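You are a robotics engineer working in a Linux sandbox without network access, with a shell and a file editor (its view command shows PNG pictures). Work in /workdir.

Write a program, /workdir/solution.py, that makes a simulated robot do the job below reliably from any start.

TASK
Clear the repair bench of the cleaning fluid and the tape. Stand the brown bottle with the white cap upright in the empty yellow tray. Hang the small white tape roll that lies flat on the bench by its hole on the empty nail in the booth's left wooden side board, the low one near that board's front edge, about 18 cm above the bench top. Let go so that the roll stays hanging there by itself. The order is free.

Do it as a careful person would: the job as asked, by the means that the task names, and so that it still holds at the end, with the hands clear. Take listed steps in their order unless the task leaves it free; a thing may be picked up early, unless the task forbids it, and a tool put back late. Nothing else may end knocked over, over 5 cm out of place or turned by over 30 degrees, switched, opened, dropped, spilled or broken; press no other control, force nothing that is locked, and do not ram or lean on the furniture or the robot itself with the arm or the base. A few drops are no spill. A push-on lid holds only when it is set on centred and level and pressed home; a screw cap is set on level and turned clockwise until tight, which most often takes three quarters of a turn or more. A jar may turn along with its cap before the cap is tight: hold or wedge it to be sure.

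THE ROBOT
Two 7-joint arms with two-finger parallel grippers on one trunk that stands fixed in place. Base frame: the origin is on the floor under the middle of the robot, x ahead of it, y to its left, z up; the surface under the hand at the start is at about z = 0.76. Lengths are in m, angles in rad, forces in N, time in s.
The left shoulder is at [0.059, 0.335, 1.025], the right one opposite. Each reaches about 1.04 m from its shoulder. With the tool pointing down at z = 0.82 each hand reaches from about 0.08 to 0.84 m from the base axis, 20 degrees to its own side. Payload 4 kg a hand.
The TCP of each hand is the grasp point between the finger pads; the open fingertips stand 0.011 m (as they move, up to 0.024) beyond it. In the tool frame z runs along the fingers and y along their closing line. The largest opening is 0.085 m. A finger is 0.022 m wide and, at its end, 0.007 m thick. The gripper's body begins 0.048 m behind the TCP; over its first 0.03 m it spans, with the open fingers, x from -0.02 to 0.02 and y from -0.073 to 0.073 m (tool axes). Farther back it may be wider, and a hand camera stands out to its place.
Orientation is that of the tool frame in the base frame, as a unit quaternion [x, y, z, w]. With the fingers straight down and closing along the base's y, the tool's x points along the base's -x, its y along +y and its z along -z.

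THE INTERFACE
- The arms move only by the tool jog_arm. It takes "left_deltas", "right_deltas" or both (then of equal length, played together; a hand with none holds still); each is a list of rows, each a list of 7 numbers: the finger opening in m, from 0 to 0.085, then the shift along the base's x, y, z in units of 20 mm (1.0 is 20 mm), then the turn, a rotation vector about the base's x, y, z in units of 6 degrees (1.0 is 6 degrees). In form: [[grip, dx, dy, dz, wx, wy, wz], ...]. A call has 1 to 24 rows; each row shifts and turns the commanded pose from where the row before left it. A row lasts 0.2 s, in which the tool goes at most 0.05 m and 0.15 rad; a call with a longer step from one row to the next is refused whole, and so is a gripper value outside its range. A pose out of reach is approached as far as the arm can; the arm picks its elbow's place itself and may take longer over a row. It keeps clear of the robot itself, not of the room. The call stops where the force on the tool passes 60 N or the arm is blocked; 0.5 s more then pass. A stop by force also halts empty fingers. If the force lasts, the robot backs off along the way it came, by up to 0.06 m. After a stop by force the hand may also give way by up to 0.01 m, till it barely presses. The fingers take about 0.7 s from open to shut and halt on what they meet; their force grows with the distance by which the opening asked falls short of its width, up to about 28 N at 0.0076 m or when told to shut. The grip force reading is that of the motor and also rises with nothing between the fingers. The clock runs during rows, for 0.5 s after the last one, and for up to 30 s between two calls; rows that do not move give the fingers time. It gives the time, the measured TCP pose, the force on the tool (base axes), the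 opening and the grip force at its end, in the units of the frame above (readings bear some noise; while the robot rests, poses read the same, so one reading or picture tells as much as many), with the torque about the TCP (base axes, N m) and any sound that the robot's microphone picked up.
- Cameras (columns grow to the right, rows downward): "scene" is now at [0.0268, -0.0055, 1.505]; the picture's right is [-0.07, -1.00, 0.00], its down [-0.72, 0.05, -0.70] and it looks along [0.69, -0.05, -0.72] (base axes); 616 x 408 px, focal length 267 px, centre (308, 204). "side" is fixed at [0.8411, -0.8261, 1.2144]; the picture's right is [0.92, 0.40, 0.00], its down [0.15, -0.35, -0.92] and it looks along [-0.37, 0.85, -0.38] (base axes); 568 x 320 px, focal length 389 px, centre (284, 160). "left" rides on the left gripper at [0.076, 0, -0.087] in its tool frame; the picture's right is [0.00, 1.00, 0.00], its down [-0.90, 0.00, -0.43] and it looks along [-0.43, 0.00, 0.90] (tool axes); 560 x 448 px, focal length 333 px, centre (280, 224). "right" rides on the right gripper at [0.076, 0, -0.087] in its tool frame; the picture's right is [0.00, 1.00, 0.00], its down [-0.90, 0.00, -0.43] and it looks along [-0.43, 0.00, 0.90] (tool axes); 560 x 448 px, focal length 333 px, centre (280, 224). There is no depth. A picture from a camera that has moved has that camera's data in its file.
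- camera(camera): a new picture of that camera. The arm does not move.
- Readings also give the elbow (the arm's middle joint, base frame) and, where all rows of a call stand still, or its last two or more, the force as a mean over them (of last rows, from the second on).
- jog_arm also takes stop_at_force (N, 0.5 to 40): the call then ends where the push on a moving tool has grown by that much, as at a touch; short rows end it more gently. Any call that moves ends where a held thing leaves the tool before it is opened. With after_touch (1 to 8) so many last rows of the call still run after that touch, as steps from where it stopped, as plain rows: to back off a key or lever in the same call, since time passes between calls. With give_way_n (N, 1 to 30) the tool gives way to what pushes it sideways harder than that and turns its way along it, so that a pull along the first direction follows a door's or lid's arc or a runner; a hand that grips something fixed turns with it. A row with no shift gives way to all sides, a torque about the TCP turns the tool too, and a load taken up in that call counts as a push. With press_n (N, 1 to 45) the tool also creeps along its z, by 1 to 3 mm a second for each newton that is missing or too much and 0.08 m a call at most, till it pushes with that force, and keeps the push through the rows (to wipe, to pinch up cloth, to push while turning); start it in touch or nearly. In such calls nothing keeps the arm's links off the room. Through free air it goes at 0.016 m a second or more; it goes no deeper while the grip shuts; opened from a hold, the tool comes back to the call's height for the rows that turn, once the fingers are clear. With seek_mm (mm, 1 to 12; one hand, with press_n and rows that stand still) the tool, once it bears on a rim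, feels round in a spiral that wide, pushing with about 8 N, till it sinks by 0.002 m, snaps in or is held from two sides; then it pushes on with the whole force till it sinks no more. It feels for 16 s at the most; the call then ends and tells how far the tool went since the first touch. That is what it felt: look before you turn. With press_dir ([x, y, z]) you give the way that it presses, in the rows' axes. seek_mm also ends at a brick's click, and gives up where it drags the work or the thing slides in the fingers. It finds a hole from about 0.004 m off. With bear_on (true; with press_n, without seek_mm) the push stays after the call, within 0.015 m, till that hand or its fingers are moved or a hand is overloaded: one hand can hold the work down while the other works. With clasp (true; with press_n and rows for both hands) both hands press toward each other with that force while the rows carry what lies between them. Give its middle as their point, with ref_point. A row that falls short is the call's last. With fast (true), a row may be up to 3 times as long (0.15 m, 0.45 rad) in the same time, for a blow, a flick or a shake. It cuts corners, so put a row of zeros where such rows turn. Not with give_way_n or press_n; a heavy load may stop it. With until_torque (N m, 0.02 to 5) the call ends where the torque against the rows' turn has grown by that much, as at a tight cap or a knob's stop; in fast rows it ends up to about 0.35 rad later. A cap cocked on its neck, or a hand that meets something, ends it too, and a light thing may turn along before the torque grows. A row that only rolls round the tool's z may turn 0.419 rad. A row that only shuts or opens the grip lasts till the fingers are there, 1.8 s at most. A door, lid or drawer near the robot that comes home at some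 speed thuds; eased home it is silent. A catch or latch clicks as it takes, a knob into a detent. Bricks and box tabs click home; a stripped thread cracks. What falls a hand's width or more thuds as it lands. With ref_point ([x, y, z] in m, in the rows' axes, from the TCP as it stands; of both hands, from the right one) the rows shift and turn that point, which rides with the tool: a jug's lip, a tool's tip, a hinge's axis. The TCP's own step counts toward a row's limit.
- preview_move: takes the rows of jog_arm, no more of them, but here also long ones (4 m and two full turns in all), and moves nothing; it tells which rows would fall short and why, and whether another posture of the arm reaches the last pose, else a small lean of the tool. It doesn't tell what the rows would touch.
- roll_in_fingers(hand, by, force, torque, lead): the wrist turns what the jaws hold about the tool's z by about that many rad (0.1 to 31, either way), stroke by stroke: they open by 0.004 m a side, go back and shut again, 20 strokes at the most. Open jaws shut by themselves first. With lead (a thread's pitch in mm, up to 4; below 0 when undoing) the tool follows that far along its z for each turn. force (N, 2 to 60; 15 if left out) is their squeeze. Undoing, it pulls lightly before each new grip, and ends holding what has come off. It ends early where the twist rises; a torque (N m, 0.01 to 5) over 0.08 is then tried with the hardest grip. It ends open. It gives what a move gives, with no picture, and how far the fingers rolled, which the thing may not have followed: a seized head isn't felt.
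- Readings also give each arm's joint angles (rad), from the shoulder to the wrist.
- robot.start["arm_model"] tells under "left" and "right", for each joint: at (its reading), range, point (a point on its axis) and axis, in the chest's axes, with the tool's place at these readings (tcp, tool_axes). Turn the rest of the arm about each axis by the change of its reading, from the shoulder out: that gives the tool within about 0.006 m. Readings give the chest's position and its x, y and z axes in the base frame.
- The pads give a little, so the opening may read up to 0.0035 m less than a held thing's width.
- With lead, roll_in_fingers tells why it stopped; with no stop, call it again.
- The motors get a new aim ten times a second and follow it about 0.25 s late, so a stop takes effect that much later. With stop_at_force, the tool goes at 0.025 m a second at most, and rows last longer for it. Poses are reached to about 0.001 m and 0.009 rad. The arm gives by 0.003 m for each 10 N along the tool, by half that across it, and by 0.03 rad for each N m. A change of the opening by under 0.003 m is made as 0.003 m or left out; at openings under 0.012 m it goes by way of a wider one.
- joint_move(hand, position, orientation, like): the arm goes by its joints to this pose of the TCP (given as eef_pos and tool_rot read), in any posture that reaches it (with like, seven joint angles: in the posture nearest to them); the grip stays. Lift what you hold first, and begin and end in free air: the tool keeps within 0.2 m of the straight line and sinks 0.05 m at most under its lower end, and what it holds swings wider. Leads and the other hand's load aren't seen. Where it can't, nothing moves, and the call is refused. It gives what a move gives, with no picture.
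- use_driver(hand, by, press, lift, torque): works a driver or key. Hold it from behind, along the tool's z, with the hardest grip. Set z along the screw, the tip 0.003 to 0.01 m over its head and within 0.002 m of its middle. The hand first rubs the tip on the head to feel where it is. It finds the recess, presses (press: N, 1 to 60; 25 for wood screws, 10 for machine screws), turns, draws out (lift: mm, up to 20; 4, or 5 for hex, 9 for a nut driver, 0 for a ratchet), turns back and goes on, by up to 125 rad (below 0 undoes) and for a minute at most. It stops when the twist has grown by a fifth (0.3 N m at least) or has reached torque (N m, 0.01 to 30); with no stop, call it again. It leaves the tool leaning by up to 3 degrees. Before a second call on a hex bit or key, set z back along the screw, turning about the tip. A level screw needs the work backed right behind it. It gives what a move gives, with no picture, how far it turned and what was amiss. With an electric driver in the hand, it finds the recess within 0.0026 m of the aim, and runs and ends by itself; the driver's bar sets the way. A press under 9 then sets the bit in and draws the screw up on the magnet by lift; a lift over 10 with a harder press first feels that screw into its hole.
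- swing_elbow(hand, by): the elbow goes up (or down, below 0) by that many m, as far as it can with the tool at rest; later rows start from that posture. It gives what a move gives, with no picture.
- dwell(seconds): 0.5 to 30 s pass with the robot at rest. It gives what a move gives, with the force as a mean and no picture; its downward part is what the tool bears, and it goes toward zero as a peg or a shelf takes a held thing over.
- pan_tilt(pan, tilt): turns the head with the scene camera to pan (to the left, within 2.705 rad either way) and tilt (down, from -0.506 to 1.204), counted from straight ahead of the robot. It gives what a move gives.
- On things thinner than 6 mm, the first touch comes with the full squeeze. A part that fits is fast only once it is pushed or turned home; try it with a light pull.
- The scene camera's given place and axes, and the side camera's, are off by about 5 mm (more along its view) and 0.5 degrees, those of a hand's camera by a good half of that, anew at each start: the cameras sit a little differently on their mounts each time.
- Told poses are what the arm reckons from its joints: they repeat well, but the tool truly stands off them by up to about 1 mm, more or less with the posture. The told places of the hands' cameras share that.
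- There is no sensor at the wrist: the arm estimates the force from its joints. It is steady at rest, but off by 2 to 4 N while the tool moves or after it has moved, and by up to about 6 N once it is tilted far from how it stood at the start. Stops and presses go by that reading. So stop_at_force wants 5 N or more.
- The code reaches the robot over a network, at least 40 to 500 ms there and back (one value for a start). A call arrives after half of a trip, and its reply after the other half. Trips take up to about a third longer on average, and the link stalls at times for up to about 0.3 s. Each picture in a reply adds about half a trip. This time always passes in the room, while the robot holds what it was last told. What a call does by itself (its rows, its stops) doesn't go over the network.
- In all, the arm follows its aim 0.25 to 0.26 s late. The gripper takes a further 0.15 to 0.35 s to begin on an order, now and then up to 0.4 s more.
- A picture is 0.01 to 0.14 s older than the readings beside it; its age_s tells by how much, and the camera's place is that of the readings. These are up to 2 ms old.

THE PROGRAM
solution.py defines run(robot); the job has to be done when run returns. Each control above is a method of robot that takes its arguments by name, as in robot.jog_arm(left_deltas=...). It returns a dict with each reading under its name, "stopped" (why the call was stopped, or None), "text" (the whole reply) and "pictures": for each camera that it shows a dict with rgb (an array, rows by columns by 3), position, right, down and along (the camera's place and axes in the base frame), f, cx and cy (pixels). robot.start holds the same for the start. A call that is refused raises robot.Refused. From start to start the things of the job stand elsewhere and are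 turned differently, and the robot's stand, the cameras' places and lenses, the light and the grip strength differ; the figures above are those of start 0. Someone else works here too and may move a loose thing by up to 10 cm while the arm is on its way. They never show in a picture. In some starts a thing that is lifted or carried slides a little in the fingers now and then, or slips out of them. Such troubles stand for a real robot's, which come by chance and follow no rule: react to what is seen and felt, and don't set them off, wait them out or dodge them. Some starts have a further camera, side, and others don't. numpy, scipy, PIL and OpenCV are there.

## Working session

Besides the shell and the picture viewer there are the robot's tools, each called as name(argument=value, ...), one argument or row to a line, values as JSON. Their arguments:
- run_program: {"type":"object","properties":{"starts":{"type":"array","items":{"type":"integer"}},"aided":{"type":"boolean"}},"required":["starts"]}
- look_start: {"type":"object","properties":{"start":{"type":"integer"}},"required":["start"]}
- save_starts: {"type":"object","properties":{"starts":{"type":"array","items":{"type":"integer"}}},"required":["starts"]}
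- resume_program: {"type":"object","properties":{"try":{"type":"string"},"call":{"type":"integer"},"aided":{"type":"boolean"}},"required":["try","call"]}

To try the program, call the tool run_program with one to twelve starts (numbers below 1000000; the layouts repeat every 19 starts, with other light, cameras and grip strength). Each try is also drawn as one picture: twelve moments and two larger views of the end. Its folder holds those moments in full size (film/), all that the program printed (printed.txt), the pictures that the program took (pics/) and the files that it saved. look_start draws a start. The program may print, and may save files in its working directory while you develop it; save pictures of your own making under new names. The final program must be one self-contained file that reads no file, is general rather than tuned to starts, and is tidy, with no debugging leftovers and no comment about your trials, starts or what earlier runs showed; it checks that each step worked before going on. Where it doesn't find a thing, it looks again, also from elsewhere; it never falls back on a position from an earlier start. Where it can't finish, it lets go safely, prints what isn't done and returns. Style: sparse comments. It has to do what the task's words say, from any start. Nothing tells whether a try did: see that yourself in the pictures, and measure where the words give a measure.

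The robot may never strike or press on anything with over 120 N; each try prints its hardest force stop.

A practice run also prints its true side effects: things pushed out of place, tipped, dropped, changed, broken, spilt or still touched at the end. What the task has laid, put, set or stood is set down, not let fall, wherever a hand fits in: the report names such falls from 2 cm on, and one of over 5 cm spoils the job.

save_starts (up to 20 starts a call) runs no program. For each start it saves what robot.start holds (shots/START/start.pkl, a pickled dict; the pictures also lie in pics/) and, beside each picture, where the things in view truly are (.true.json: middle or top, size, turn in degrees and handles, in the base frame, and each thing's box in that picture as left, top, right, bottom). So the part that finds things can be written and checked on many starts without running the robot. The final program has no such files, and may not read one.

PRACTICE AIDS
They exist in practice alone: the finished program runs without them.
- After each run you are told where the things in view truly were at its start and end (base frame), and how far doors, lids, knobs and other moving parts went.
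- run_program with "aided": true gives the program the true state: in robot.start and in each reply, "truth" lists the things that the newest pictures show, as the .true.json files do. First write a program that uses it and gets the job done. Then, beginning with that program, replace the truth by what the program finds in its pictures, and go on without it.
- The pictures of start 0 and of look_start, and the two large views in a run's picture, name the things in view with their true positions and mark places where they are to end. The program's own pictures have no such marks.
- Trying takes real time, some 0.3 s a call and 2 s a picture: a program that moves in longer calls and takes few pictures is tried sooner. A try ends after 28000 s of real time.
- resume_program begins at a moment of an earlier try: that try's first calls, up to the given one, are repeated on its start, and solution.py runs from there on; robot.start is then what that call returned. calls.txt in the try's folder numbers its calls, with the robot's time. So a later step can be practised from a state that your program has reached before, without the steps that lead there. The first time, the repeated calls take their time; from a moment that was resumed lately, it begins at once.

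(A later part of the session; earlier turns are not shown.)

```bash
cd /workdir && cat solution.py | sed -n 830,1125p
```

```text
            azimuth = max(start[1] + turn, 25)
            p = start[0] - back * heading(azimuth)
            if hand.reaches(p, aim(azimuth, self.carry_pitch)):
                hand.move(p, azimuth, self.carry_pitch, step=0.015)
                if self.watch_tray():
                    return
        self.tray = None
        raise Trouble("the tray is out of sight")

    def lower_into_tray(self):
        """Tells whether the bottle got down into the tray, which may be moved meanwhile."""
        goal = self.tray.middle
        options = [(a, self.carry_pitch, abs(a - 45)) for a in range(25, 135, 5)]
        azimuth, _ = self.plan(lambda R: goal - R @ self.foot, options, 0.076, [])
        for height in (self.CARRY, TRAY_H + 0.012):
            self.bring_foot_to(goal + height * UP, azimuth, 0.015)
            if not self.watch_tray() or np.linalg.norm(self.tray.middle - goal) > 0.006:
                return False
        self.touch_down(self.bench + TRAY_FLOOR)
        return self.watch_tray() and self.tray.room(self.held_foot()) > BOTTLE_R

    def set_bottle_in_tray(self):
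        for _ in range(self.ROUNDS):
            if self.lower_into_tray():
                self.bottle = Bottle([*self.held_foot()[:2], self.bench + TRAY_FLOOR])
                self.bottle_set_down = True
                return self.let_go(0.076, 0.1)
            self.raise_bottle()
            if not self.watch_tray():
                self.regain_tray()
        raise Trouble("the bottle could not be brought over the tray")

    def put_bottle_back(self):
        spot, azimuth = self.stand_at
        self.raise_bottle()
        self.bring_foot_to(np.array([*spot[:2], self.bench + self.CARRY]), min(azimuth, 130), 0.015)
        self.look_past_bottle()
        self.touch_down(spot[2])
        self.bottle = Bottle([*self.held_foot()[:2], spot[2]])
        self.let_go(0.076, 0.1)

    def bottle_stands_in_tray(self):
        """Judges from two new pictures, taken from either side."""
        views, target = [], self.bottle.foot + 0.04 * UP
        for turn in (0, 40):
            def tcp(R):
                return target - 0.16 * R[:, 2] + 0.05 * UP

            options = [(a, p, abs(a - 45 - turn) + abs(p - 65)) for a in range(35, 130, 10) for p in (55, 65, 75)]
            azimuth, pitch = self.plan(tcp, options, 0.076, ["bottle"])
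            self.travel(tcp(aim(azimuth, pitch)), azimuth, pitch)
            views.append(self.hand.look())
        bottle, score = fit_bottle(views, self.bottle, rise=0.003)
        self.bottle = bottle if score > 0.55 else self.bottle_in(views)
        if self.bottle is None:
            return False
        for view in views:
            view.hide(self.bottle.hull(0.003))
        tray, score = fit_tray(views, self.tray)
        self.tray = tray if score > 0.65 else self.tray_in(views)
        return self.tray is not None and self.bottle.upright and self.tray.room(self.bottle.foot) > BOTTLE_R - 0.004

    def tidy_bottle(self, attempt):
        if attempt % 3 == 2:
            self.bottle = self.bottle_in([self.hand.look()])
        self.tray = self.tray or self.search(self.tray_in, "tray")
        for _ in range(self.ROUNDS):
            self.bottle = self.bottle or self.search(self.bottle_in, "bottle")
            if self.bottle_set_down and self.bottle.upright and self.bottle_stands_in_tray():
                return
            if self.bottle is None or self.tray is None:
                raise Trouble("the bottle or the tray is not where it was")
            if self.reach_bottle() and self.lift_bottle(fussy=attempt < 6):
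                self.set_bottle_in_tray()
        raise Trouble("the bottle could not be got into the tray")

    # The tape roll

    def look_from(self, place, azimuth, pitch):
        """A picture with the camera at this place, the hand turned as far as its reach asks."""
        for azimuth in range(azimuth, 40, -5):
            R = aim(azimuth, pitch)
            p = place - R @ [0.076, 0, -0.087]
            if self.hand.reaches(p, R):
                break
        if self.hand.p[2] < self.bench + 0.17 or np.linalg.norm(p - self.hand.p) > 0.15 or self.hand.pitch > 60:
            self.travel(p, azimuth, pitch)
        else:
            self.hand.move(p, azimuth, pitch, step=0.025)
        return self.hand.look()

    def locate_nail(self, attempt):
        shift = -np.array([0.012 * (attempt % 3), 0.01 * (attempt % 2), 0.006 * (attempt % 5)])
        if self.corner is None or attempt == 3:
            self.travel(*self.SURVEY[3])
            self.survey()
        if self.corner is None:
            raise Trouble("the side board is not to be seen")
        self.hand.grip(0.05)
        stands = [((-0.01, -0.235, 0.19), 70, 25), ((0.06, -0.245, 0.26), 85, 45), ((0.125, -0.24, 0.19), 80, 25)]
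        views = [self.look_from(self.corner + offset + shift, a, p) for offset, a, p in stands]
        self.views = self.views[:len(self.SURVEY)] + views
        self.recalibrate()
        nail, score = find_nail(views, self.corner)
        if score < 0.09:
            raise Trouble("no nail is to be seen")
        stands = [((0.005, -0.17, -0.005), 90, 25), ((-0.045, -0.16, -0.005), 75, 25)]
        closer = [self.look_from(nail + offset, a, p) for offset, a, p in stands]
        self.nail, score = find_nail(closer + views[1:], self.corner)
        if score < 0.11 or np.linalg.norm(self.nail - nail) > 0.008:
            self.nail = None
            raise Trouble("the nail is not confirmed from nearer")

    def roll_grip(self, middle, R):
        """The TCP that puts the fingertips beside the flat roll, just clear of the bench."""
        tips = middle + UP * (0.002 - ROLL_H / 2 + 0.011 * abs(R[2, 0]))
        return tips - tip_reach(2 * ROLL_R) * R[:, 2]

    def plan_roll_grip(self, view=None):
        if view is not None:
            view.hide(np.vstack([self.roll + (ROLL_R + 0.001) * circle(UP) + h * UP for h in (-0.007, 0.007)]))
        in_booth = self.corner is not None and np.all((self.corner - self.roll)[:2] < [0.02, 0.3])
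        options = []
        for azimuth in range(30, 390, 10):
            cost = 0.15 * abs(azimuth - 90)
            if view is not None:
                span = np.concatenate([np.linspace(-0.033, -0.018, 6), np.linspace(0.018, 0.033, 6)])
                under = grid(np.linspace(-0.014, 0.014, 9), span) @ [heading(azimuth), heading(azimuth + 90)]
                busy = np.maximum(view.white, view.yellow) * view.clear
                cost += 200 * view.sample(busy, self.roll - 0.004 * UP + under).mean()
            options += [] if in_booth else [(azimuth, 90 + self.HANG_PITCH, cost)]
            options += [(azimuth, pitch, cost + 100 + 0.3 * abs(pitch - 60)) for pitch in (90, 70, 55, 42)]
        return self.plan(lambda R: self.roll_grip(self.roll, R), options, 0.05, ["tray", "bottle"])

    def pick_roll(self):
        """Returns the roll's middle in the tool's axes, or None if it is no longer where it was."""
        hand = self.hand
        azimuth, pitch = self.plan_roll_grip()
        R = aim(azimuth, pitch)
        way = UP if pitch > 80 else -R[:, 2]
        hand.grip(0.06)
        self.travel(self.roll_grip(self.roll, R) + 0.15 * way, azimuth, pitch)
        view = hand.look()
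        before, self.roll = self.roll, self.roll_in([view])
        if self.roll is None or np.linalg.norm(self.roll - before) > 0.02:
            return None
        azimuth, pitch = self.plan_roll_grip(view)
        R = aim(azimuth, pitch)
        way = UP if pitch > 80 else -R[:, 2]
        if abs(azimuth - hand.azimuth) + abs(pitch - hand.pitch) > 5:
            self.travel(self.roll_grip(self.roll, R) + 0.15 * way, azimuth, pitch)
        hand.grip(0.048)
        for stand_off in (0.08, 0.045, 0.02, 0.0):
            p = self.roll_grip(self.roll, R) + stand_off * way
            if stand_off:
                hand.move(p, azimuth, pitch, step=0.015)
            elif hand.feel(p, force=8, step=0.003):
                hand.move(hand.p + 0.002 * UP, step=0.003)
            seen, score = fit_roll([hand.look()], self.roll, UP, (0.007, 0.007, 0.004 if stand_off < 0.05 else 0))
            if score < 0.7 or np.linalg.norm((seen - self.roll)[:2]) > 0.005:
                hand.move(hand.p + (0.15 - stand_off) * way, step=0.02)
                self.roll = self.roll_in([hand.look()])
                return None
            self.roll = seen
        if (hand.p - self.roll_grip(self.roll, R))[2] > 0.004:
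            raise Trouble("the fingers do not get down beside the roll")
        self.lay_at = hand.p, azimuth, pitch
        hand.grasp(2 * ROLL_R)
        hold = hand.R.T @ (self.roll - hand.p) * [1, 0, 1]
        self.roll = None
        hand.move(hand.p + 0.05 * way, azimuth, pitch, step=0.012)
        if pitch != 90 + self.HANG_PITCH:
            self.bring_roll_out(pitch)
            return None
        return hold

    def bring_roll_out(self, pitch):
        """Lays a roll that could only be taken askew on the open bench."""
        middle = self.open_spot() + ROLL_H / 2 * UP
        options = [(a, pitch, abs(a - 90)) for a in range(30, 180, 10)]
        azimuth, _ = self.plan(lambda R: self.roll_grip(middle, R), options, 0.05, ["tray", "bottle"])
        self.lay_at = self.roll_grip(middle, aim(azimuth, pitch)), azimuth, pitch
        self.lay_back()
        self.roll = middle

    def roll_in_hand(self, hold):
        hand, tilt = self.hand, np.radians(self.HANG_PITCH)
        axis = hand.R @ [-np.sin(tilt), 0, np.cos(tilt)]
        middle, score = fit_roll([hand.look()], hand.p + hand.R @ hold, axis, (0.007, 0.007, 0))
        return hand.R.T @ (middle - hand.p) if score > 0.3 else hold

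    def hang_roll(self, hold):
        hand, inward, nail = self.hand, heading(90), self.nail
        options = [(a, self.HANG_PITCH, 90 - a) for a in range(90, 65, -5)]
        reachable = [a for a, p, _ in options if hand.reaches(nail + 0.015 * inward - aim(a, p) @ hold, aim(a, p))]
        azimuth = reachable[0] if reachable else options[-1][0]
        R = aim(azimuth, self.HANG_PITCH)
        before = nail - (ROLL_H / 2 + 0.01) * inward
        self.travel(before - R @ hold - 0.13 * R[:, 2], azimuth, self.HANG_PITCH)
        for stand_off in (0.03, 0.0):
            hand.move(before - R @ hold - stand_off * R[:, 2], azimuth, self.HANG_PITCH, step=0.015)
            hold = self.roll_in_hand(hold)
        hand.move(before - R @ hold, azimuth, self.HANG_PITCH, step=0.008)
        # In till the roll bears on the wood, then down till the nail bears the roll
        if hand.feel_on(nail + 0.02 * inward - R @ hold, 0.018):
            hand.move(hand.p - 0.001 * inward, step=0.002)
        if not hand.feel_on(np.array([*hand.p[:2], (nail - R @ hold)[2] - HOLE_R - 0.016]), 0.025, step=0.0015):
            raise Trouble("the nail is not felt in the roll's hole")
        self.let_go(0.044, 0.07)

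    def roll_hangs(self):
        """Judges from two new pictures, taken from either side."""
        self.hand.grip(0.044)
        stands = [((0.0, -0.18, 0.0), 90, 25), ((-0.06, -0.17, 0.01), 70, 25)]
        views = [self.look_from(self.nail + offset, a, p) for offset, a, p in stands]
        middle, score = fit_roll(views, self.nail + [0, 0.011, -HOLE_R], heading(90), (0.008, 0.008, 0.01))
        return score > 0.6 and middle[1] > self.nail[1] + 0.002

    def tidy_roll(self, attempt):
        if self.nail is None:
            self.locate_nail(attempt)
        elif self.roll is None and self.roll_hangs():
            return
        for _ in range(self.ROUNDS):
            if self.roll is None:
                self.roll = self.search(self.roll_in, "tape roll")
            hold = self.pick_roll()
            if hold is not None:
                self.hang_roll(hold)
                if not self.roll_hangs():
                    raise Trouble("the roll does not hang on the nail")
                return
        raise Trouble("the roll could not be got between the fingers")

    # Recovering

    def lay_back(self):
        p, azimuth, pitch = self.lay_at
        self.travel(p + self.CARRY * UP, azimuth, pitch)
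        self.lay_down(p)

    def recover(self):
        """Leaves the hand empty and clear, and notes what it sees from there."""
        hand = self.hand
        if hand.holds() and self.foot is not None:
            self.put_bottle_back()
        elif hand.holds():
            if hand.p[1] > self.lane() and hand.pitch < 30:
                self.nail = None
                hand.move(hand.p + 0.008 * UP, step=0.004)
                hand.move(hand.p - 0.04 * heading(90), step=0.008)
            self.lay_back()
        else:
            self.let_go(min(0.076, max(hand.width + 0.035, 0.045)), 0.08 if hand.p[2] < self.bench + 0.2 else 0.0)
        view = hand.look()
        self.bottle = self.bottle or self.bottle_in([view])
        self.roll = self.roll_in([view]) if self.roll is None else self.roll

    def persist(self, step):
        """Tries a step till it works, but does not keep bumping; tells whether it worked."""
        bumps_before = len(self.shunned)
        for attempt in range(self.TRIES):
            if len(self.shunned) - bumps_before == 3:
                break
            try:
                step(attempt)
                return True
            except (Trouble, self.robot.Refused) as trouble:
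                print(f"Trying again: {trouble}")
                if isinstance(trouble, Blocked):
                    self.shunned.append(self.planned)
            for _ in range(2):
                try:
                    self.recover()
                    break
                except (Trouble, self.robot.Refused) as trouble:
                    print(f"While recovering: {trouble}")
        return False

    def do(self):
        self.park_left()
        self.persist(lambda _: self.survey())
        self.persist(self.tidy_bottle)
        roll_done = self.persist(self.tidy_roll)
        bottle_done = self.persist(self.tidy_bottle)
        self.persist(lambda _: self.travel(self.HUB, 90, 80))
        print("The bottle stands in the tray." if bottle_done else "Not done: the bottle is not in the tray.")
        print("The tape roll hangs on the nail." if roll_done else "Not done: the tape roll is not on the nail.")


def run(robot):
    Job(robot).do()
```

run_program(
  starts=[122,123,124,125,126,127,128,129,130,131,132,133],
  aided=false,
)

```text
start 122: the program ran to its end; ended at 180 s after 138 calls; force stops 0; side effects: none; picture: runs/016_start122/film.png
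truly, at the start (base frame, m): solvent bottle middle [0.817, 0.122, 0.818], turned -90.0 degrees; yellow parts tray top [0.462, -0.111, 0.763], turned -150.0 degrees; paper tape roll middle [0.425, 0.0, 0.767], turned -90.0 degrees; paper tape roll nail top [0.641, 0.235, 0.936], turned 0.0 degrees; charging lead middle [0.584, 0.236, 1.068]; charging lead middle [0.583, 0.218, 1.067]; charging lead plug middle [0.583, 0.236, 0.922], turned 3.0 degrees; broken headset band middle [0.63, 0.192, 1.064], turned -90.0 degrees; charging lead plug middle [0.581, 0.218, 0.919], turned 0.0 degrees; earbud cord middle [0.67, 0.168, 1.117]; earbud middle [0.671, 0.167, 1.019], turned 117.0 degrees; charging lead middle [0.723, 0.237, 0.993]; charging lead middle [0.705, 0.178, 1.001]; charging lead middle [0.718, 0.198, 1.004]; charging lead middle [0.727, 0.225, 1.001]; charging lead middle [0.727, 0.21, 1.003]
truly, at the end (base frame, m): solvent bottle middle [0.46, -0.109, 0.822], turned -80.0 degrees; yellow parts tray top [0.462, -0.111, 0.763], turned -150.0 degrees; paper tape roll middle [0.641, 0.235, 0.923], turned 180.0 degrees; paper tape roll nail top [0.641, 0.235, 0.936], turned 0.0 degrees; solvent bottle cap middle [0.46, -0.109, 0.873], turned -80.0 degrees; parts tray middle [0.462, -0.111, 0.77], turned -150.0 degrees; data cable middle [0.55, -0.107, 0.762]; charging lead middle [0.584, 0.236, 1.068]; charging lead middle [0.583, 0.218, 1.067]; earbud middle [0.671, 0.167, 1.019], turned 117.0 degrees; tweezer leg middle [0.692, -0.101, 0.764], turned to -0.0 degrees (shut 0.0, open 3.0); earbud cord middle [0.67, 0.168, 1.117]; broken headset band middle [0.63, 0.192, 1.064], turned -90.0 degrees; tweezers middle [0.697, -0.088, 0.761], turned 68.0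 degrees; speaker module middle [0.701, -0.152, 0.763], turned -155.0 degrees; pry spatula middle [0.716, -0.149, 0.76], turned -161.0 degrees
truly, parts that move: tweezer leg turns from 0 (shut) to 3 (open) degrees: -0 at the start, -0 to -0 on the way, -0 at the end; soldering station dial turns from 0 (shut) to 140 (open) degrees: 0 at the start, 0 to 0 on the way, 0 at the end; display flex connector turns from 0 (shut) to 115 (open) degrees: -0 at the start, -0 to -0 on the way, -0 at the end
Trying again: it slipped out of the fingers
The bottle stands in the tray.
The tape roll hangs on the nail.

start 123: the program ran to its end; ended at 176 s after 98 calls; force stops 0; side effects: none; picture: runs/016_start123/film.png
truly, at the start (base frame, m): solvent bottle middle [0.767, 0.122, 0.818], turned -90.0 degrees; yellow parts tray top [0.575, -0.116, 0.763], turned -89.0 degrees; paper tape roll middle [0.375, 0.0, 0.767], turned -90.0 degrees; paper tape roll nail top [0.591, 0.235, 0.936], turned 0.0 degrees; charging lead middle [0.533, 0.218, 1.067]; charging lead middle [0.534, 0.236, 1.068]; broken headset band middle [0.58, 0.192, 1.064], turned -90.0 degrees; earbud cord middle [0.62, 0.168, 1.117]; charging lead plug middle [0.531, 0.218, 0.919], turned 0.0 degrees; charging lead plug middle [0.533, 0.236, 0.922], turned 3.0 degrees; earbud middle [0.621, 0.167, 1.019], turned 117.0 degrees; string middle [0.549, 0.248, 0.927]; charging lead middle [0.655, 0.179, 1.001]; charging lead middle [0.668, 0.198, 1.004]; charging lead middle [0.679, 0.169, 1.031]; charging lead middle [0.677, 0.21, 1.003]
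truly, at the end (base frame, m): solvent bottle middle [0.572, -0.117, 0.822], turned -89.0 degrees; yellow parts tray top [0.575, -0.116, 0.763], turned -89.0 degrees; paper tape roll middle [0.591, 0.235, 0.923], turned -179.0 degrees; paper tape roll nail top [0.591, 0.235, 0.936], turned 0.0 degrees; solvent bottle cap middle [0.572, -0.117, 0.873], turned -89.0 degrees; data cable middle [0.5, -0.107, 0.762]; charging lead middle [0.534, 0.236, 1.068]; parts tray middle [0.575, -0.116, 0.77], turned -89.0 degrees; charging lead middle [0.533, 0.218, 1.067]; tweezer leg middle [0.642, -0.101, 0.764], turned to -0.0 degrees (shut 0.0, open 3.0); speaker module middle [0.651, -0.152, 0.763], turned -155.0 degrees; earbud middle [0.621, 0.167, 1.019], turned 117.0 degrees; tweezers middle [0.647, -0.088, 0.761], turned 68.0 degrees; earbud cord middle [0.62, 0.168, 1.117]; broken headset band middle [0.58, 0.192, 1.064], turned -90.0 degrees; pry spatula middle [0.666, -0.149, 0.76], turned -160.0 degrees
truly, parts that move: tweezer leg turns from 0 (shut) to 3 (open) degrees: -0 at the start, -0 to -0 on the way, -0 at the end; soldering station dial turns from 0 (shut) to 140 (open) degrees: 0 at the start, 0 to 0 on the way, 0 at the end
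The bottle stands in the tray.
The tape roll hangs on the nail.

start 124: the program ran to its end; ended at 140 s after 99 calls; force stops 0; side effects: none; picture: runs/016_start124/film.png
truly, at the start (base frame, m): solvent bottle middle [0.867, 0.172, 0.818], turned -90.0 degrees; yellow parts tray top [0.529, -0.207, 0.763], turned -64.0 degrees; paper tape roll middle [0.475, 0.05, 0.767], turned -90.0 degrees; paper tape roll nail top [0.691, 0.285, 0.936], turned 0.0 degrees; charging lead middle [0.633, 0.268, 1.067]; charging lead middle [0.634, 0.286, 1.068]; broken headset band middle [0.68, 0.242, 1.064], turned -90.0 degrees; charging lead plug middle [0.631, 0.268, 0.919], turned 0.0 degrees; charging lead plug middle [0.633, 0.286, 0.922], turned 3.0 degrees; string middle [0.649, 0.298, 0.927]; earbud cord middle [0.72, 0.218, 1.117]; earbud middle [0.721, 0.217, 1.019], turned 117.0 degrees; parts tray middle [0.529, -0.207, 0.77], turned -64.0 degrees; charging lead middle [0.755, 0.228, 1.001]; data cable middle [0.6, -0.057, 0.762]; charging lead middle [0.768, 0.248, 1.004]
truly, at the end (base frame, m): solvent bottle middle [0.529, -0.208, 0.822], turned -85.0 degrees; yellow parts tray top [0.529, -0.207, 0.763], turned -64.0 degrees; paper tape roll middle [0.692, 0.285, 0.923], turned -1.0 degrees; paper tape roll nail top [0.691, 0.285, 0.936], turned 0.0 degrees; solvent bottle cap middle [0.529, -0.208, 0.873], turned -85.0 degrees; parts tray middle [0.529, -0.207, 0.77], turned -64.0 degrees; data cable middle [0.6, -0.057, 0.762]; sim tray middle [0.663, -0.254, 0.761], turned -169.0 degrees; charging lead middle [0.634, 0.286, 1.068]; data cable USB plug middle [0.604, -0.331, 0.764], turned -90.0 degrees; charging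 lead middle [0.633, 0.268, 1.067]; stencil pouch middle [0.719, -0.24, 0.761], turned -179.0 degrees; speaker module middle [0.751, -0.102, 0.763], turned -155.0 degrees; tweezer leg middle [0.742, -0.051, 0.764], turned to -0.0 degrees (shut 0.0, open 3.0); soldering station middle [0.711, -0.312, 0.783], turned -90.0 degrees; tweezers middle [0.747, -0.038, 0.761], turned 68.0 degrees
truly, parts that move: soldering station dial turns from 0 (shut) to 140 (open) degrees: 0 at the start, 0 to 0 on the way, 0 at the end; tweezer leg turns from 0 (shut) to 3 (open) degrees: -0 at the start, -0 to -0 on the way, -0 at the end; display flex connector turns from 0 (shut) to 115 (open) degrees: -0 at the start, -0 to -0 on the way, -0 at the end
The bottle stands in the tray.
The tape roll hangs on the nail.

start 125: the program ran to its end; ended at 161 s after 119 calls; force stops 0; side effects: none; picture: runs/016_start125/film.png
truly, at the start (base frame, m): solvent bottle middle [0.701, 0.027, 0.818], turned -140.0 degrees; yellow parts tray top [0.717, -0.268, 0.763], turned -177.0 degrees; paper tape roll middle [0.475, -0.05, 0.767], turned -90.0 degrees; paper tape roll nail top [0.691, 0.185, 0.936], turned 0.0 degrees; charging lead middle [0.634, 0.186, 1.068]; charging lead middle [0.633, 0.168, 1.067]; charging lead plug middle [0.633, 0.186, 0.922], turned 3.0 degrees; broken headset band middle [0.68, 0.142, 1.064], turned -90.0 degrees; charging lead plug middle [0.631, 0.168, 0.919], turned 0.0 degrees; string middle [0.649, 0.198, 0.927]; earbud middle [0.721, 0.117, 1.019], turned 117.0 degrees; earbud cord middle [0.72, 0.118, 1.117]; charging lead middle [0.755, 0.128, 1.001]; charging lead middle [0.768, 0.148, 1.004]; charging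 lead middle [0.773, 0.187, 0.993]; charging lead middle [0.777, 0.175, 1.001]
truly, at the end (base frame, m): solvent bottle middle [0.711, -0.27, 0.822], turned -147.0 degrees; yellow parts tray top [0.717, -0.268, 0.763], turned -177.0 degrees; paper tape roll middle [0.692, 0.185, 0.923], turned 4.0 degrees; paper tape roll nail top [0.691, 0.185, 0.936], turned 0.0 degrees; solvent bottle cap middle [0.711, -0.27, 0.873], turned -147.0 degrees; data cable middle [0.6, -0.157, 0.762]; broken headset band middle [0.68, 0.142, 1.064], turned -90.0 degrees; charging lead middle [0.633, 0.168, 1.067]; earbud middle [0.721, 0.117, 1.019], turned 117.0 degrees; earbud cord middle [0.72, 0.118, 1.117]; charging lead middle [0.634, 0.186, 1.068]; charging lead plug middle [0.631, 0.168, 0.919], turned 0.0 degrees; charging lead middle [0.755, 0.128, 1.001]; charging lead plug middle [0.633, 0.186, 0.922], turned 3.0 degrees; charging lead middle [0.779, 0.118, 1.031]; tweezer leg middle [0.742, -0.151, 0.764], turned to -0.0 degrees (shut 0.0, open 3.0)
truly, parts that move: tweezer leg turns from 0 (shut) to 3 (open) degrees: -0 at the start, -0 to -0 on the way, -0 at the end; display flex connector turns from 0 (shut) to 115 (open) degrees: -0 at the start, -0 to -0 on the way, -0 at the end; soldering station dial turns from 0 (shut) to 140 (open) degrees: 0 at the start, 0 to 0 on the way, 0 at the end
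Trying again: it slipped out of the fingers
The bottle stands in the tray.
The tape roll hangs on the nail.

start 126: the program ran to its end; ended at 201 s after 137 calls; force stops 0; side effects: none; picture: runs/016_start126/film.png
truly, at the start (base frame, m): solvent bottle middle [0.675, 0.035, 0.818], turned -125.0 degrees; yellow parts tray top [0.717, -0.218, 0.763], turned -177.0 degrees; paper tape roll middle [0.475, 0.0, 0.767], turned -90.0 degrees; paper tape roll nail top [0.691, 0.235, 0.936], turned 0.0 degrees; charging lead middle [0.633, 0.218, 1.067]; charging lead middle [0.634, 0.236, 1.068]; broken headset band middle [0.68, 0.192, 1.064], turned -90.0 degrees; charging lead plug middle [0.631, 0.218, 0.919], turned 0.0 degrees; charging lead plug middle [0.633, 0.236, 0.922], turned 3.0 degrees; string middle [0.649, 0.248, 0.927]; earbud middle [0.721, 0.167, 1.019], turned 117.0 degrees; earbud cord middle [0.72, 0.168, 1.117]; charging lead middle [0.755, 0.178, 1.001]; charging lead middle [0.768, 0.198, 1.004]; charging lead middle [0.777, 0.21, 1.003]; charging lead middle [0.773, 0.237, 0.993]
truly, at the end (base frame, m): solvent bottle middle [0.717, -0.219, 0.822], turned -120.0 degrees; yellow parts tray top [0.717, -0.218, 0.763], turned -177.0 degrees; paper tape roll middle [0.691, 0.235, 0.923], turned 0.0 degrees; paper tape roll nail top [0.691, 0.235, 0.936], turned 0.0 degrees; solvent bottle cap middle [0.717, -0.219, 0.873], turned -120.0 degrees; data cable middle [0.6, -0.107, 0.762]; parts tray middle [0.717, -0.218, 0.77], turned -177.0 degrees; broken headset band middle [0.68, 0.192, 1.064], turned -90.0 degrees; earbud middle [0.721, 0.167, 1.019], turned 117.0 degrees; charging lead middle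 [0.633, 0.218, 1.067]; earbud cord middle [0.72, 0.168, 1.117]; tweezer leg middle [0.742, -0.101, 0.764], turned to -0.0 degrees (shut 0.0, open 3.0); charging lead middle [0.634, 0.236, 1.068]; tweezers middle [0.747, -0.088, 0.761], turned 68.0 degrees; speaker module middle [0.751, -0.152, 0.763], turned -155.0 degrees; data cable USB plug middle [0.604, -0.381, 0.764], turned -90.0 degrees
truly, parts that move: soldering station dial turns from 0 (shut) to 140 (open) degrees: 0 at the start, 0 to 0 on the way, 0 at the end; tweezer leg turns from 0 (shut) to 3 (open) degrees: -0 at the start, -0 to -0 on the way, -0 at the end; display flex connector turns from 0 (shut) to 115 (open) degrees: -0 at the start, -0 to -0 on the way, -0 at the end; battery flex connector turns from 0 (shut) to 115 (open) degrees: -0 at the start, -0 to -0 on the way, -0 at the end
Trying again: the bottle has slid in the fingers
The bottle stands in the tray.
The tape roll hangs on the nail.

start 127: the program ran to its end; ended at 170 s after 117 calls; force stops 0; side effects: none; picture: runs/016_start127/film.png
truly, at the start (base frame, m): solvent bottle middle [0.668, 0.088, 0.818], turned -11.0 degrees; yellow parts tray top [0.521, -0.207, 0.763], turned -38.0 degrees; paper tape roll middle [0.475, 0.0, 0.767], turned -90.0 degrees; paper tape roll nail top [0.691, 0.235, 0.936], turned 0.0 degrees; charging lead middle [0.634, 0.236, 1.068]; charging lead middle [0.633, 0.218, 1.067]; broken headset band middle [0.68, 0.192, 1.064], turned -90.0 degrees; charging lead plug middle [0.633, 0.236, 0.922], turned 3.0 degrees; charging lead plug middle [0.631, 0.218, 0.919], turned 0.0 degrees; string middle [0.649, 0.248, 0.927]; earbud cord middle [0.72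, 0.168, 1.117]; earbud middle [0.721, 0.167, 1.019], turned 117.0 degrees; parts tray middle [0.521, -0.207, 0.77], turned -38.0 degrees; data cable middle [0.6, -0.107, 0.762]; charging lead middle [0.755, 0.178, 1.001]; charging lead middle [0.768, 0.198, 1.004]
truly, at the end (base frame, m): solvent bottle middle [0.52, -0.209, 0.822], turned -11.0 degrees; yellow parts tray top [0.521, -0.207, 0.763], turned -38.0 degrees; paper tape roll middle [0.692, 0.235, 0.923], turned -1.0 degrees; paper tape roll nail top [0.691, 0.235, 0.936], turned 0.0 degrees; solvent bottle cap middle [0.52, -0.209, 0.873], turned -11.0 degrees; parts tray middle [0.521, -0.207, 0.77], turned -38.0 degrees; data cable middle [0.6, -0.107, 0.762]; broken headset band middle [0.68, 0.192, 1.064], turned -90.0 degrees; sim tray middle [0.663, -0.304, 0.761], turned -169.0 degrees; earbud middle [0.721, 0.167, 1.019], turned 117.0 degrees; charging lead middle [0.633, 0.218, 1.067]; earbud cord middle [0.72, 0.168, 1.117]; tweezer leg middle [0.742, -0.101, 0.764], turned to -0.0 degrees (shut 0.0, open 3.0); charging lead middle [0.634, 0.236, 1.068]; tweezers middle [0.747, -0.088, 0.761], turned 68.0 degrees; speaker module middle [0.751, -0.152, 0.763], turned -155.0 degrees
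truly, parts that move: tweezer leg turns from 0 (shut) to 3 (open) degrees: -0 at the start, -0 to -0 on the way, -0 at the end; soldering station dial turns from 0 (shut) to 140 (open) degrees: 0 at the start, 0 to 0 on the way, 0 at the end
Trying again: it slipped out of the fingers
The bottle stands in the tray.
The tape roll hangs on the nail.

start 128: the program ran to its end; ended at 163 s after 99 calls; force stops 0; side effects: none; picture: runs/016_start128/film.png
truly, at the start (base frame, m): solvent bottle middle [0.867, 0.122, 0.818], turned -90.0 degrees; yellow parts tray top [0.491, -0.191, 0.763], turned 38.0 degrees; paper tape roll middle [0.475, 0.0, 0.767], turned -90.0 degrees; paper tape roll nail top [0.691, 0.235, 0.936], turned 0.0 degrees; charging lead middle [0.634, 0.236, 1.068]; charging lead middle [0.633, 0.218, 1.067]; charging lead plug middle [0.633, 0.236, 0.922], turned 3.0 degrees; string middle [0.649, 0.248, 0.927]; charging lead plug middle [0.631, 0.218, 0.919], turned 0.0 degrees; broken headset band middle [0.68, 0.192, 1.064], turned -90.0 degrees; earbud middle [0.721, 0.167, 1.019], turned 117.0 degrees; earbud cord middle [0.72, 0.168, 1.117]; charging lead middle [0.773, 0.237, 0.993]; charging lead middle [0.755, 0.178, 1.001]; charging lead middle [0.768, 0.198, 1.004]; charging lead middle [0.777, 0.225, 1.001]
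truly, at the end (base frame, m): solvent bottle middle [0.491, -0.193, 0.822], turned -80.0 degrees; yellow parts tray top [0.491, -0.191, 0.763], turned 38.0 degrees; paper tape roll middle [0.692, 0.235, 0.923], turned -1.0 degrees; paper tape roll nail top [0.691, 0.235, 0.936], turned 0.0 degrees; solvent bottle cap middle [0.491, -0.193, 0.873], turned -80.0 degrees; parts tray middle [0.491, -0.191, 0.77], turned 38.0 degrees; data cable middle [0.6, -0.107, 0.762]; broken headset band middle [0.68, 0.192, 1.064], turned -90.0 degrees; earbud middle [0.721, 0.167, 1.019], turned 117.0 degrees; charging lead middle [0.633, 0.218, 1.067]; earbud cord middle [0.72, 0.168, 1.117]; tweezer leg middle [0.742, -0.101, 0.764], turned to -0.0 degrees (shut 0.0, open 3.0); charging lead middle [0.634, 0.236, 1.068]; tweezers middle [0.747, -0.088, 0.761], turned 68.0 degrees; speaker module middle [0.751, -0.152, 0.763], turned -155.0 degrees; data cable USB plug middle [0.604, -0.381, 0.764], turned -90.0 degrees
truly, parts that move: tweezer leg turns from 0 (shut) to 3 (open) degrees: -0 at the start, -0 to -0 on the way, -0 at the end; soldering station dial turns from 0 (shut) to 140 (open) degrees: 0 at the start, 0 to 0 on the way, 0 at the end; display flex connector turns from 0 (shut) to 115 (open) degrees: -0 at the start, -0 to -0 on the way, -0 at the end
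The bottle stands in the tray.
The tape roll hangs on the nail.

start 129: the program ran to its end; ended at 159 s after 111 calls; force stops 0; side effects: none; picture: runs/016_start129/film.png
truly, at the start (base frame, m): solvent bottle middle [0.685, 0.07, 0.818], turned -99.0 degrees; yellow parts tray top [0.717, -0.218, 0.763], turned -177.0 degrees; paper tape roll middle [0.475, 0.0, 0.767], turned -90.0 degrees; paper tape roll nail top [0.691, 0.235, 0.936], turned 0.0 degrees; charging lead middle [0.633, 0.218, 1.067]; charging lead middle [0.634, 0.236, 1.068]; charging lead plug middle [0.631, 0.218, 0.919], turned 0.0 degrees; charging lead plug middle [0.633, 0.236, 0.922], turned 3.0 degrees; broken headset band middle [0.68, 0.192, 1.064], turned -90.0 degrees; string middle [0.649, 0.248, 0.927]; earbud middle [0.721, 0.167, 1.019], turned 117.0 degrees; earbud cord middle [0.72, 0.168, 1.117]; charging lead middle [0.755, 0.179, 1.001]; charging lead middle [0.768, 0.198, 1.004]; solvent bottle cap middle [0.685, 0.07, 0.869], turned -99.0 degrees; charging lead middle [0.777, 0.21, 1.003]
truly, at the end (base frame, m): solvent bottle middle [0.716, -0.217, 0.822], turned -98.0 degrees; yellow parts tray top [0.717, -0.218, 0.763], turned -177.0 degrees; paper tape roll middle [0.692, 0.235, 0.923], turned 0.0 degrees; paper tape roll nail top [0.691, 0.235, 0.936], turned 0.0 degrees; solvent bottle cap middle [0.716, -0.217, 0.873], turned -98.0 degrees; data cable middle [0.6, -0.107, 0.762]; parts tray middle [0.717, -0.218, 0.77], turned -177.0 degrees; broken headset band middle [0.68, 0.192, 1.064], turned -90.0 degrees; sim tray middle [0.663, -0.304, 0.761], turned -169.0 degrees; earbud middle [0.721, 0.167, 1.019], turned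 117.0 degrees; charging lead middle [0.633, 0.218, 1.067]; earbud cord middle [0.72, 0.168, 1.117]; tweezer leg middle [0.742, -0.101, 0.764], turned to -0.0 degrees (shut 0.0, open 3.0); charging lead middle [0.634, 0.236, 1.068]; tweezers middle [0.747, -0.088, 0.761], turned 68.0 degrees; speaker module middle [0.751, -0.152, 0.763], turned -155.0 degrees
truly, parts that move: tweezer leg turns from 0 (shut) to 3 (open) degrees: -0 at the start, -0 to -0 on the way, -0 at the end; soldering station dial turns from 0 (shut) to 140 (open) degrees: 0 at the start, 0 to 0 on the way, 0 at the end; display flex connector turns from 0 (shut) to 115 (open) degrees: -0 at the start, -0 to -0 on the way, -0 at the end
The bottle stands in the tray.
The tape roll hangs on the nail.

start 130: the program ran to its end; ended at 247 s after 175 calls; force stops 0; side effects: none; picture: runs/016_start130/film.png
truly, at the start (base frame, m): solvent bottle middle [0.867, 0.072, 0.818], turned -90.0 degrees; yellow parts tray top [0.514, -0.277, 0.763], turned -164.0 degrees; paper tape roll middle [0.475, -0.05, 0.767], turned -90.0 degrees; paper tape roll nail top [0.691, 0.185, 0.936], turned 0.0 degrees; charging lead middle [0.634, 0.186, 1.068]; charging lead middle [0.633, 0.168, 1.067]; charging lead plug middle [0.633, 0.186, 0.922], turned 3.0 degrees; broken headset band middle [0.68, 0.142, 1.064], turned -90.0 degrees; string middle [0.649, 0.198, 0.927]; charging lead plug middle [0.631, 0.168, 0.919], turned 0.0 degrees; earbud cord middle [0.72, 0.118, 1.117]; earbud middle [0.721, 0.117, 1.019], turned 117.0 degrees; parts tray middle [0.514, -0.277, 0.77], turned -164.0 degrees; charging lead middle [0.755, 0.128, 1.001]; charging lead middle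 [0.773, 0.187, 0.993]; charging lead middle [0.768, 0.148, 1.004]
truly, at the end (base frame, m): solvent bottle middle [0.511, -0.28, 0.822], turned -96.0 degrees; yellow parts tray top [0.514, -0.277, 0.763], turned -164.0 degrees; paper tape roll middle [0.691, 0.185, 0.923], turned -180.0 degrees; paper tape roll nail top [0.691, 0.185, 0.936], turned 0.0 degrees; solvent bottle cap middle [0.511, -0.28, 0.873], turned -96.0 degrees; data cable middle [0.6, -0.157, 0.762]; parts tray middle [0.514, -0.277, 0.77], turned -164.0 degrees; broken headset band middle [0.68, 0.142, 1.064], turned -90.0 degrees; charging lead middle [0.633, 0.168, 1.067]; earbud middle [0.721, 0.117, 1.019], turned 117.0 degrees; earbud cord middle [0.72, 0.118, 1.117]; charging lead middle [0.634, 0.186, 1.068]; charging lead plug middle [0.631, 0.168, 0.919], turned 0.0 degrees; charging lead middle [0.755, 0.128, 1.001]; charging lead plug middle [0.633, 0.186, 0.922], turned 3.0 degrees; tweezer leg middle [0.742, -0.151, 0.764], turned to -0.0 degrees (shut 0.0, open 3.0)
truly, parts that move: soldering station dial turns from 0 (shut) to 140 (open) degrees: 0 at the start, 0 to 0 on the way, 0 at the end; tweezer leg turns from 0 (shut) to 3 (open) degrees: -0 at the start, -0 to -0 on the way, -0 at the end; display flex connector turns from 0 (shut) to 115 (open) degrees: -0 at the start, -0 to -0 on the way, -0 at the end; battery flex connector turns from 0 (shut) to 115 (open) degrees: -0 at the start, -0 to -0 on the way, -0 at the end
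Trying again: the bottle has slid in the fingers
Trying again: the bottle has slid in the fingers
Trying again: it slipped out of the fingers
The bottle stands in the tray.
The tape roll hangs on the nail.

start 131: the program ran to its end; ended at 241 s after 150 calls; force stops 0; side effects: none; picture: runs/016_start131/film.png
truly, at the start (base frame, m): solvent bottle middle [0.676, 0.015, 0.818], turned 161.0 degrees; yellow parts tray top [0.667, -0.218, 0.763], turned -177.0 degrees; paper tape roll middle [0.425, 0.0, 0.767], turned -90.0 degrees; paper tape roll nail top [0.641, 0.235, 0.936], turned 0.0 degrees; charging lead middle [0.584, 0.236, 1.068]; charging lead middle [0.583, 0.218, 1.067]; charging lead plug middle [0.583, 0.236, 0.922], turned 3.0 degrees; charging lead plug middle [0.581, 0.218, 0.919], turned 0.0 degrees; string middle [0.599, 0.248, 0.927]; broken headset band middle [0.63, 0.192, 1.064], turned -90.0 degrees; earbud middle [0.671, 0.167, 1.019], turned 117.0 degrees; earbud cord middle [0.67, 0.168, 1.117]; charging lead middle [0.705, 0.178, 1.001]; charging lead middle [0.718, 0.198, 1.004]; charging lead middle [0.723, 0.237, 0.993]; charging lead middle [0.727, 0.225, 1.001]
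truly, at the end (base frame, m): solvent bottle middle [0.666, -0.219, 0.822], turned 156.0 degrees; yellow parts tray top [0.667, -0.218, 0.763], turned -177.0 degrees; paper tape roll middle [0.641, 0.235, 0.923], turned -180.0 degrees; paper tape roll nail top [0.641, 0.235, 0.936], turned 0.0 degrees; solvent bottle cap middle [0.666, -0.219, 0.873], turned 156.0 degrees; data cable middle [0.55, -0.107, 0.762]; charging lead middle [0.584, 0.236, 1.068]; parts tray middle [0.667, -0.218, 0.77], turned -177.0 degrees; charging lead middle [0.583, 0.218, 1.067]; tweezer leg middle [0.692, -0.101, 0.764], turned to -0.0 degrees (shut 0.0, open 3.0); earbud middle [0.671, 0.167, 1.019], turned 117.0 degrees; earbud cord middle [0.67, 0.168, 1.117]; tweezers middle [0.697, -0.088, 0.761], turned 68.0 degrees; broken headset band middle [0.63, 0.192, 1.064], turned -90.0 degrees; speaker module middle [0.701, -0.152, 0.763], turned -155.0 degrees; sim tray middle [0.613, -0.304, 0.761], turned -169.0 degrees
truly, parts that move: soldering station dial turns from 0 (shut) to 140 (open) degrees: 0 at the start, 0 to 0 on the way, 0 at the end; tweezer leg turns from 0 (shut) to 3 (open) degrees: -0 at the start, -0 to -0 on the way, -0 at the end; display flex connector turns from 0 (shut) to 115 (open) degrees: -0 at the start, -0 to -0 on the way, -0 at the end; battery flex connector turns from 0 (shut) to 115 (open) degrees: -0 at the start, -0 to -0 on the way, -0 at the end; spray button slides from 0 (shut) to 6 (open) mm: -0 at the start, -0 to -0 on the way, -0 at the end
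Trying again: no nail is to be seen
Trying again: no nail is to be seen
Trying again: no nail is to be seen
The bottle stands in the tray.
The tape roll hangs on the nail.

start 132: the program ran to its end; ended at 150 s after 113 calls; force stops 0; side effects: none; picture: runs/016_start132/film.png
truly, at the start (base frame, m): solvent bottle middle [0.671, 0.033, 0.818], turned -167.0 degrees; yellow parts tray top [0.484, -0.26, 0.763], turned -21.0 degrees; paper tape roll middle [0.475, 0.0, 0.767], turned -90.0 degrees; paper tape roll nail top [0.691, 0.235, 0.936], turned 0.0 degrees; charging lead middle [0.633, 0.218, 1.067]; charging lead middle [0.634, 0.236, 1.068]; broken headset band middle [0.68, 0.192, 1.064], turned -90.0 degrees; charging lead plug middle [0.631, 0.218, 0.919], turned 0.0 degrees; charging lead plug middle [0.633, 0.236, 0.922], turned 3.0 degrees; string middle [0.649, 0.248, 0.927]; earbud cord middle [0.72, 0.168, 1.117]; earbud middle [0.721, 0.167, 1.019], turned 117.0 degrees; parts tray middle [0.484, -0.26, 0.77], turned -21.0 degrees; data cable middle [0.6, -0.107, 0.762]; solvent bottle cap middle [0.671, 0.033, 0.869], turned -167.0 degrees; charging lead middle [0.755, 0.179, 1.001]
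truly, at the end (base frame, m): solvent bottle middle [0.482, -0.259, 0.822], turned -179.0 degrees; yellow parts tray top [0.484, -0.26, 0.763], turned -21.0 degrees; paper tape roll middle [0.691, 0.235, 0.923], turned 179.0 degrees; paper tape roll nail top [0.691, 0.235, 0.936], turned 0.0 degrees; solvent bottle cap middle [0.482, -0.259, 0.873], turned -179.0 degrees; data cable middle [0.6, -0.107, 0.762]; parts tray middle [0.484, -0.26, 0.77], turned -21.0 degrees; sim tray middle [0.663, -0.304, 0.761], turned -169.0 degrees; broken headset band middle [0.68, 0.192, 1.064], turned -90.0 degrees; earbud middle [0.721, 0.167, 1.019], turned 117.0 degrees; charging lead middle [0.633, 0.218, 1.067]; earbud cord middle [0.72, 0.168, 1.117]; tweezer leg middle [0.742, -0.101, 0.764], turned to -0.0 degrees (shut 0.0, open 3.0); charging lead middle [0.634, 0.236, 1.068]; tweezers middle [0.747, -0.088, 0.761], turned 68.0 degrees; speaker module middle [0.751, -0.152, 0.763], turned -155.0 degrees
truly, parts that move: tweezer leg turns from 0 (shut) to 3 (open) degrees: -0 at the start, -0 to -0 on the way, -0 at the end; soldering station dial turns from 0 (shut) to 140 (open) degrees: 0 at the start, 0 to 0 on the way, 0 at the end; display flex connector turns from 0 (shut) to 115 (open) degrees: -0 at the start, -0 to -0 on the way, -0 at the end; battery flex connector turns from 0 (shut) to 115 (open) degrees: -0 at the start, -0 to -0 on the way, -0 at the end
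The bottle stands in the tray.
The tape roll hangs on the nail.

start 133: the program ran to its end; ended at 204 s after 116 calls; force stops 0; side effects: none; picture: runs/016_start133/film.png
truly, at the start (base frame, m): solvent bottle middle [0.867, 0.122, 0.818], turned -90.0 degrees; yellow parts tray top [0.504, -0.308, 0.763], turned 128.0 degrees; paper tape roll middle [0.475, 0.0, 0.767], turned -90.0 degrees; paper tape roll nail top [0.691, 0.235, 0.936], turned 0.0 degrees; charging lead middle [0.633, 0.218, 1.067]; charging lead middle [0.634, 0.236, 1.068]; broken headset band middle [0.68, 0.192, 1.064], turned -90.0 degrees; charging lead plug middle [0.631, 0.218, 0.919], turned 0.0 degrees; charging lead plug middle [0.633, 0.236, 0.922], turned 3.0 degrees; string middle [0.649, 0.248, 0.927]; earbud cord middle [0.72, 0.168, 1.117]; earbud middle [0.721, 0.167, 1.019], turned 117.0 degrees; charging lead middle [0.755, 0.178, 1.001]; charging lead middle [0.768, 0.198, 1.004]; charging lead middle [0.779, 0.168, 1.031]; charging lead middle [0.777, 0.21, 1.003]
truly, at the end (base frame, m): solvent bottle middle [0.503, -0.309, 0.822], turned -86.0 degrees; yellow parts tray top [0.504, -0.308, 0.763], turned 128.0 degrees; paper tape roll middle [0.692, 0.235, 0.923], turned 180.0 degrees; paper tape roll nail top [0.691, 0.235, 0.936], turned 0.0 degrees; solvent bottle cap middle [0.503, -0.309, 0.873], turned -86.0 degrees; data cable middle [0.6, -0.107, 0.762]; parts tray middle [0.504, -0.308, 0.77], turned 128.0 degrees; broken headset band middle [0.68, 0.192, 1.064], turned -90.0 degrees; earbud middle [0.721, 0.167, 1.019], turned 117.0 degrees; charging lead middle [0.633, 0.218, 1.067]; earbud cord middle [0.72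, 0.168, 1.117]; tweezer leg middle [0.742, -0.101, 0.764], turned to -0.0 degrees (shut 0.0, open 3.0); charging lead middle [0.634, 0.236, 1.068]; tweezers middle [0.747, -0.088, 0.761], turned 68.0 degrees; speaker module middle [0.751, -0.152, 0.763], turned -155.0 degrees; data cable USB plug middle [0.604, -0.381, 0.764], turned -90.0 degrees
truly, parts that move: tweezer leg turns from 0 (shut) to 3 (open) degrees: -0 at the start, -0 to -0 on the way, -0 at the end; soldering station dial turns from 0 (shut) to 140 (open) degrees: 0 at the start, 0 to 0 on the way, 0 at the end; display flex connector turns from 0 (shut) to 115 (open) degrees: -0 at the start, -0 to -0 on the way, -0 at the end
The bottle stands in the tray.
The tape roll hangs on the nail.
```

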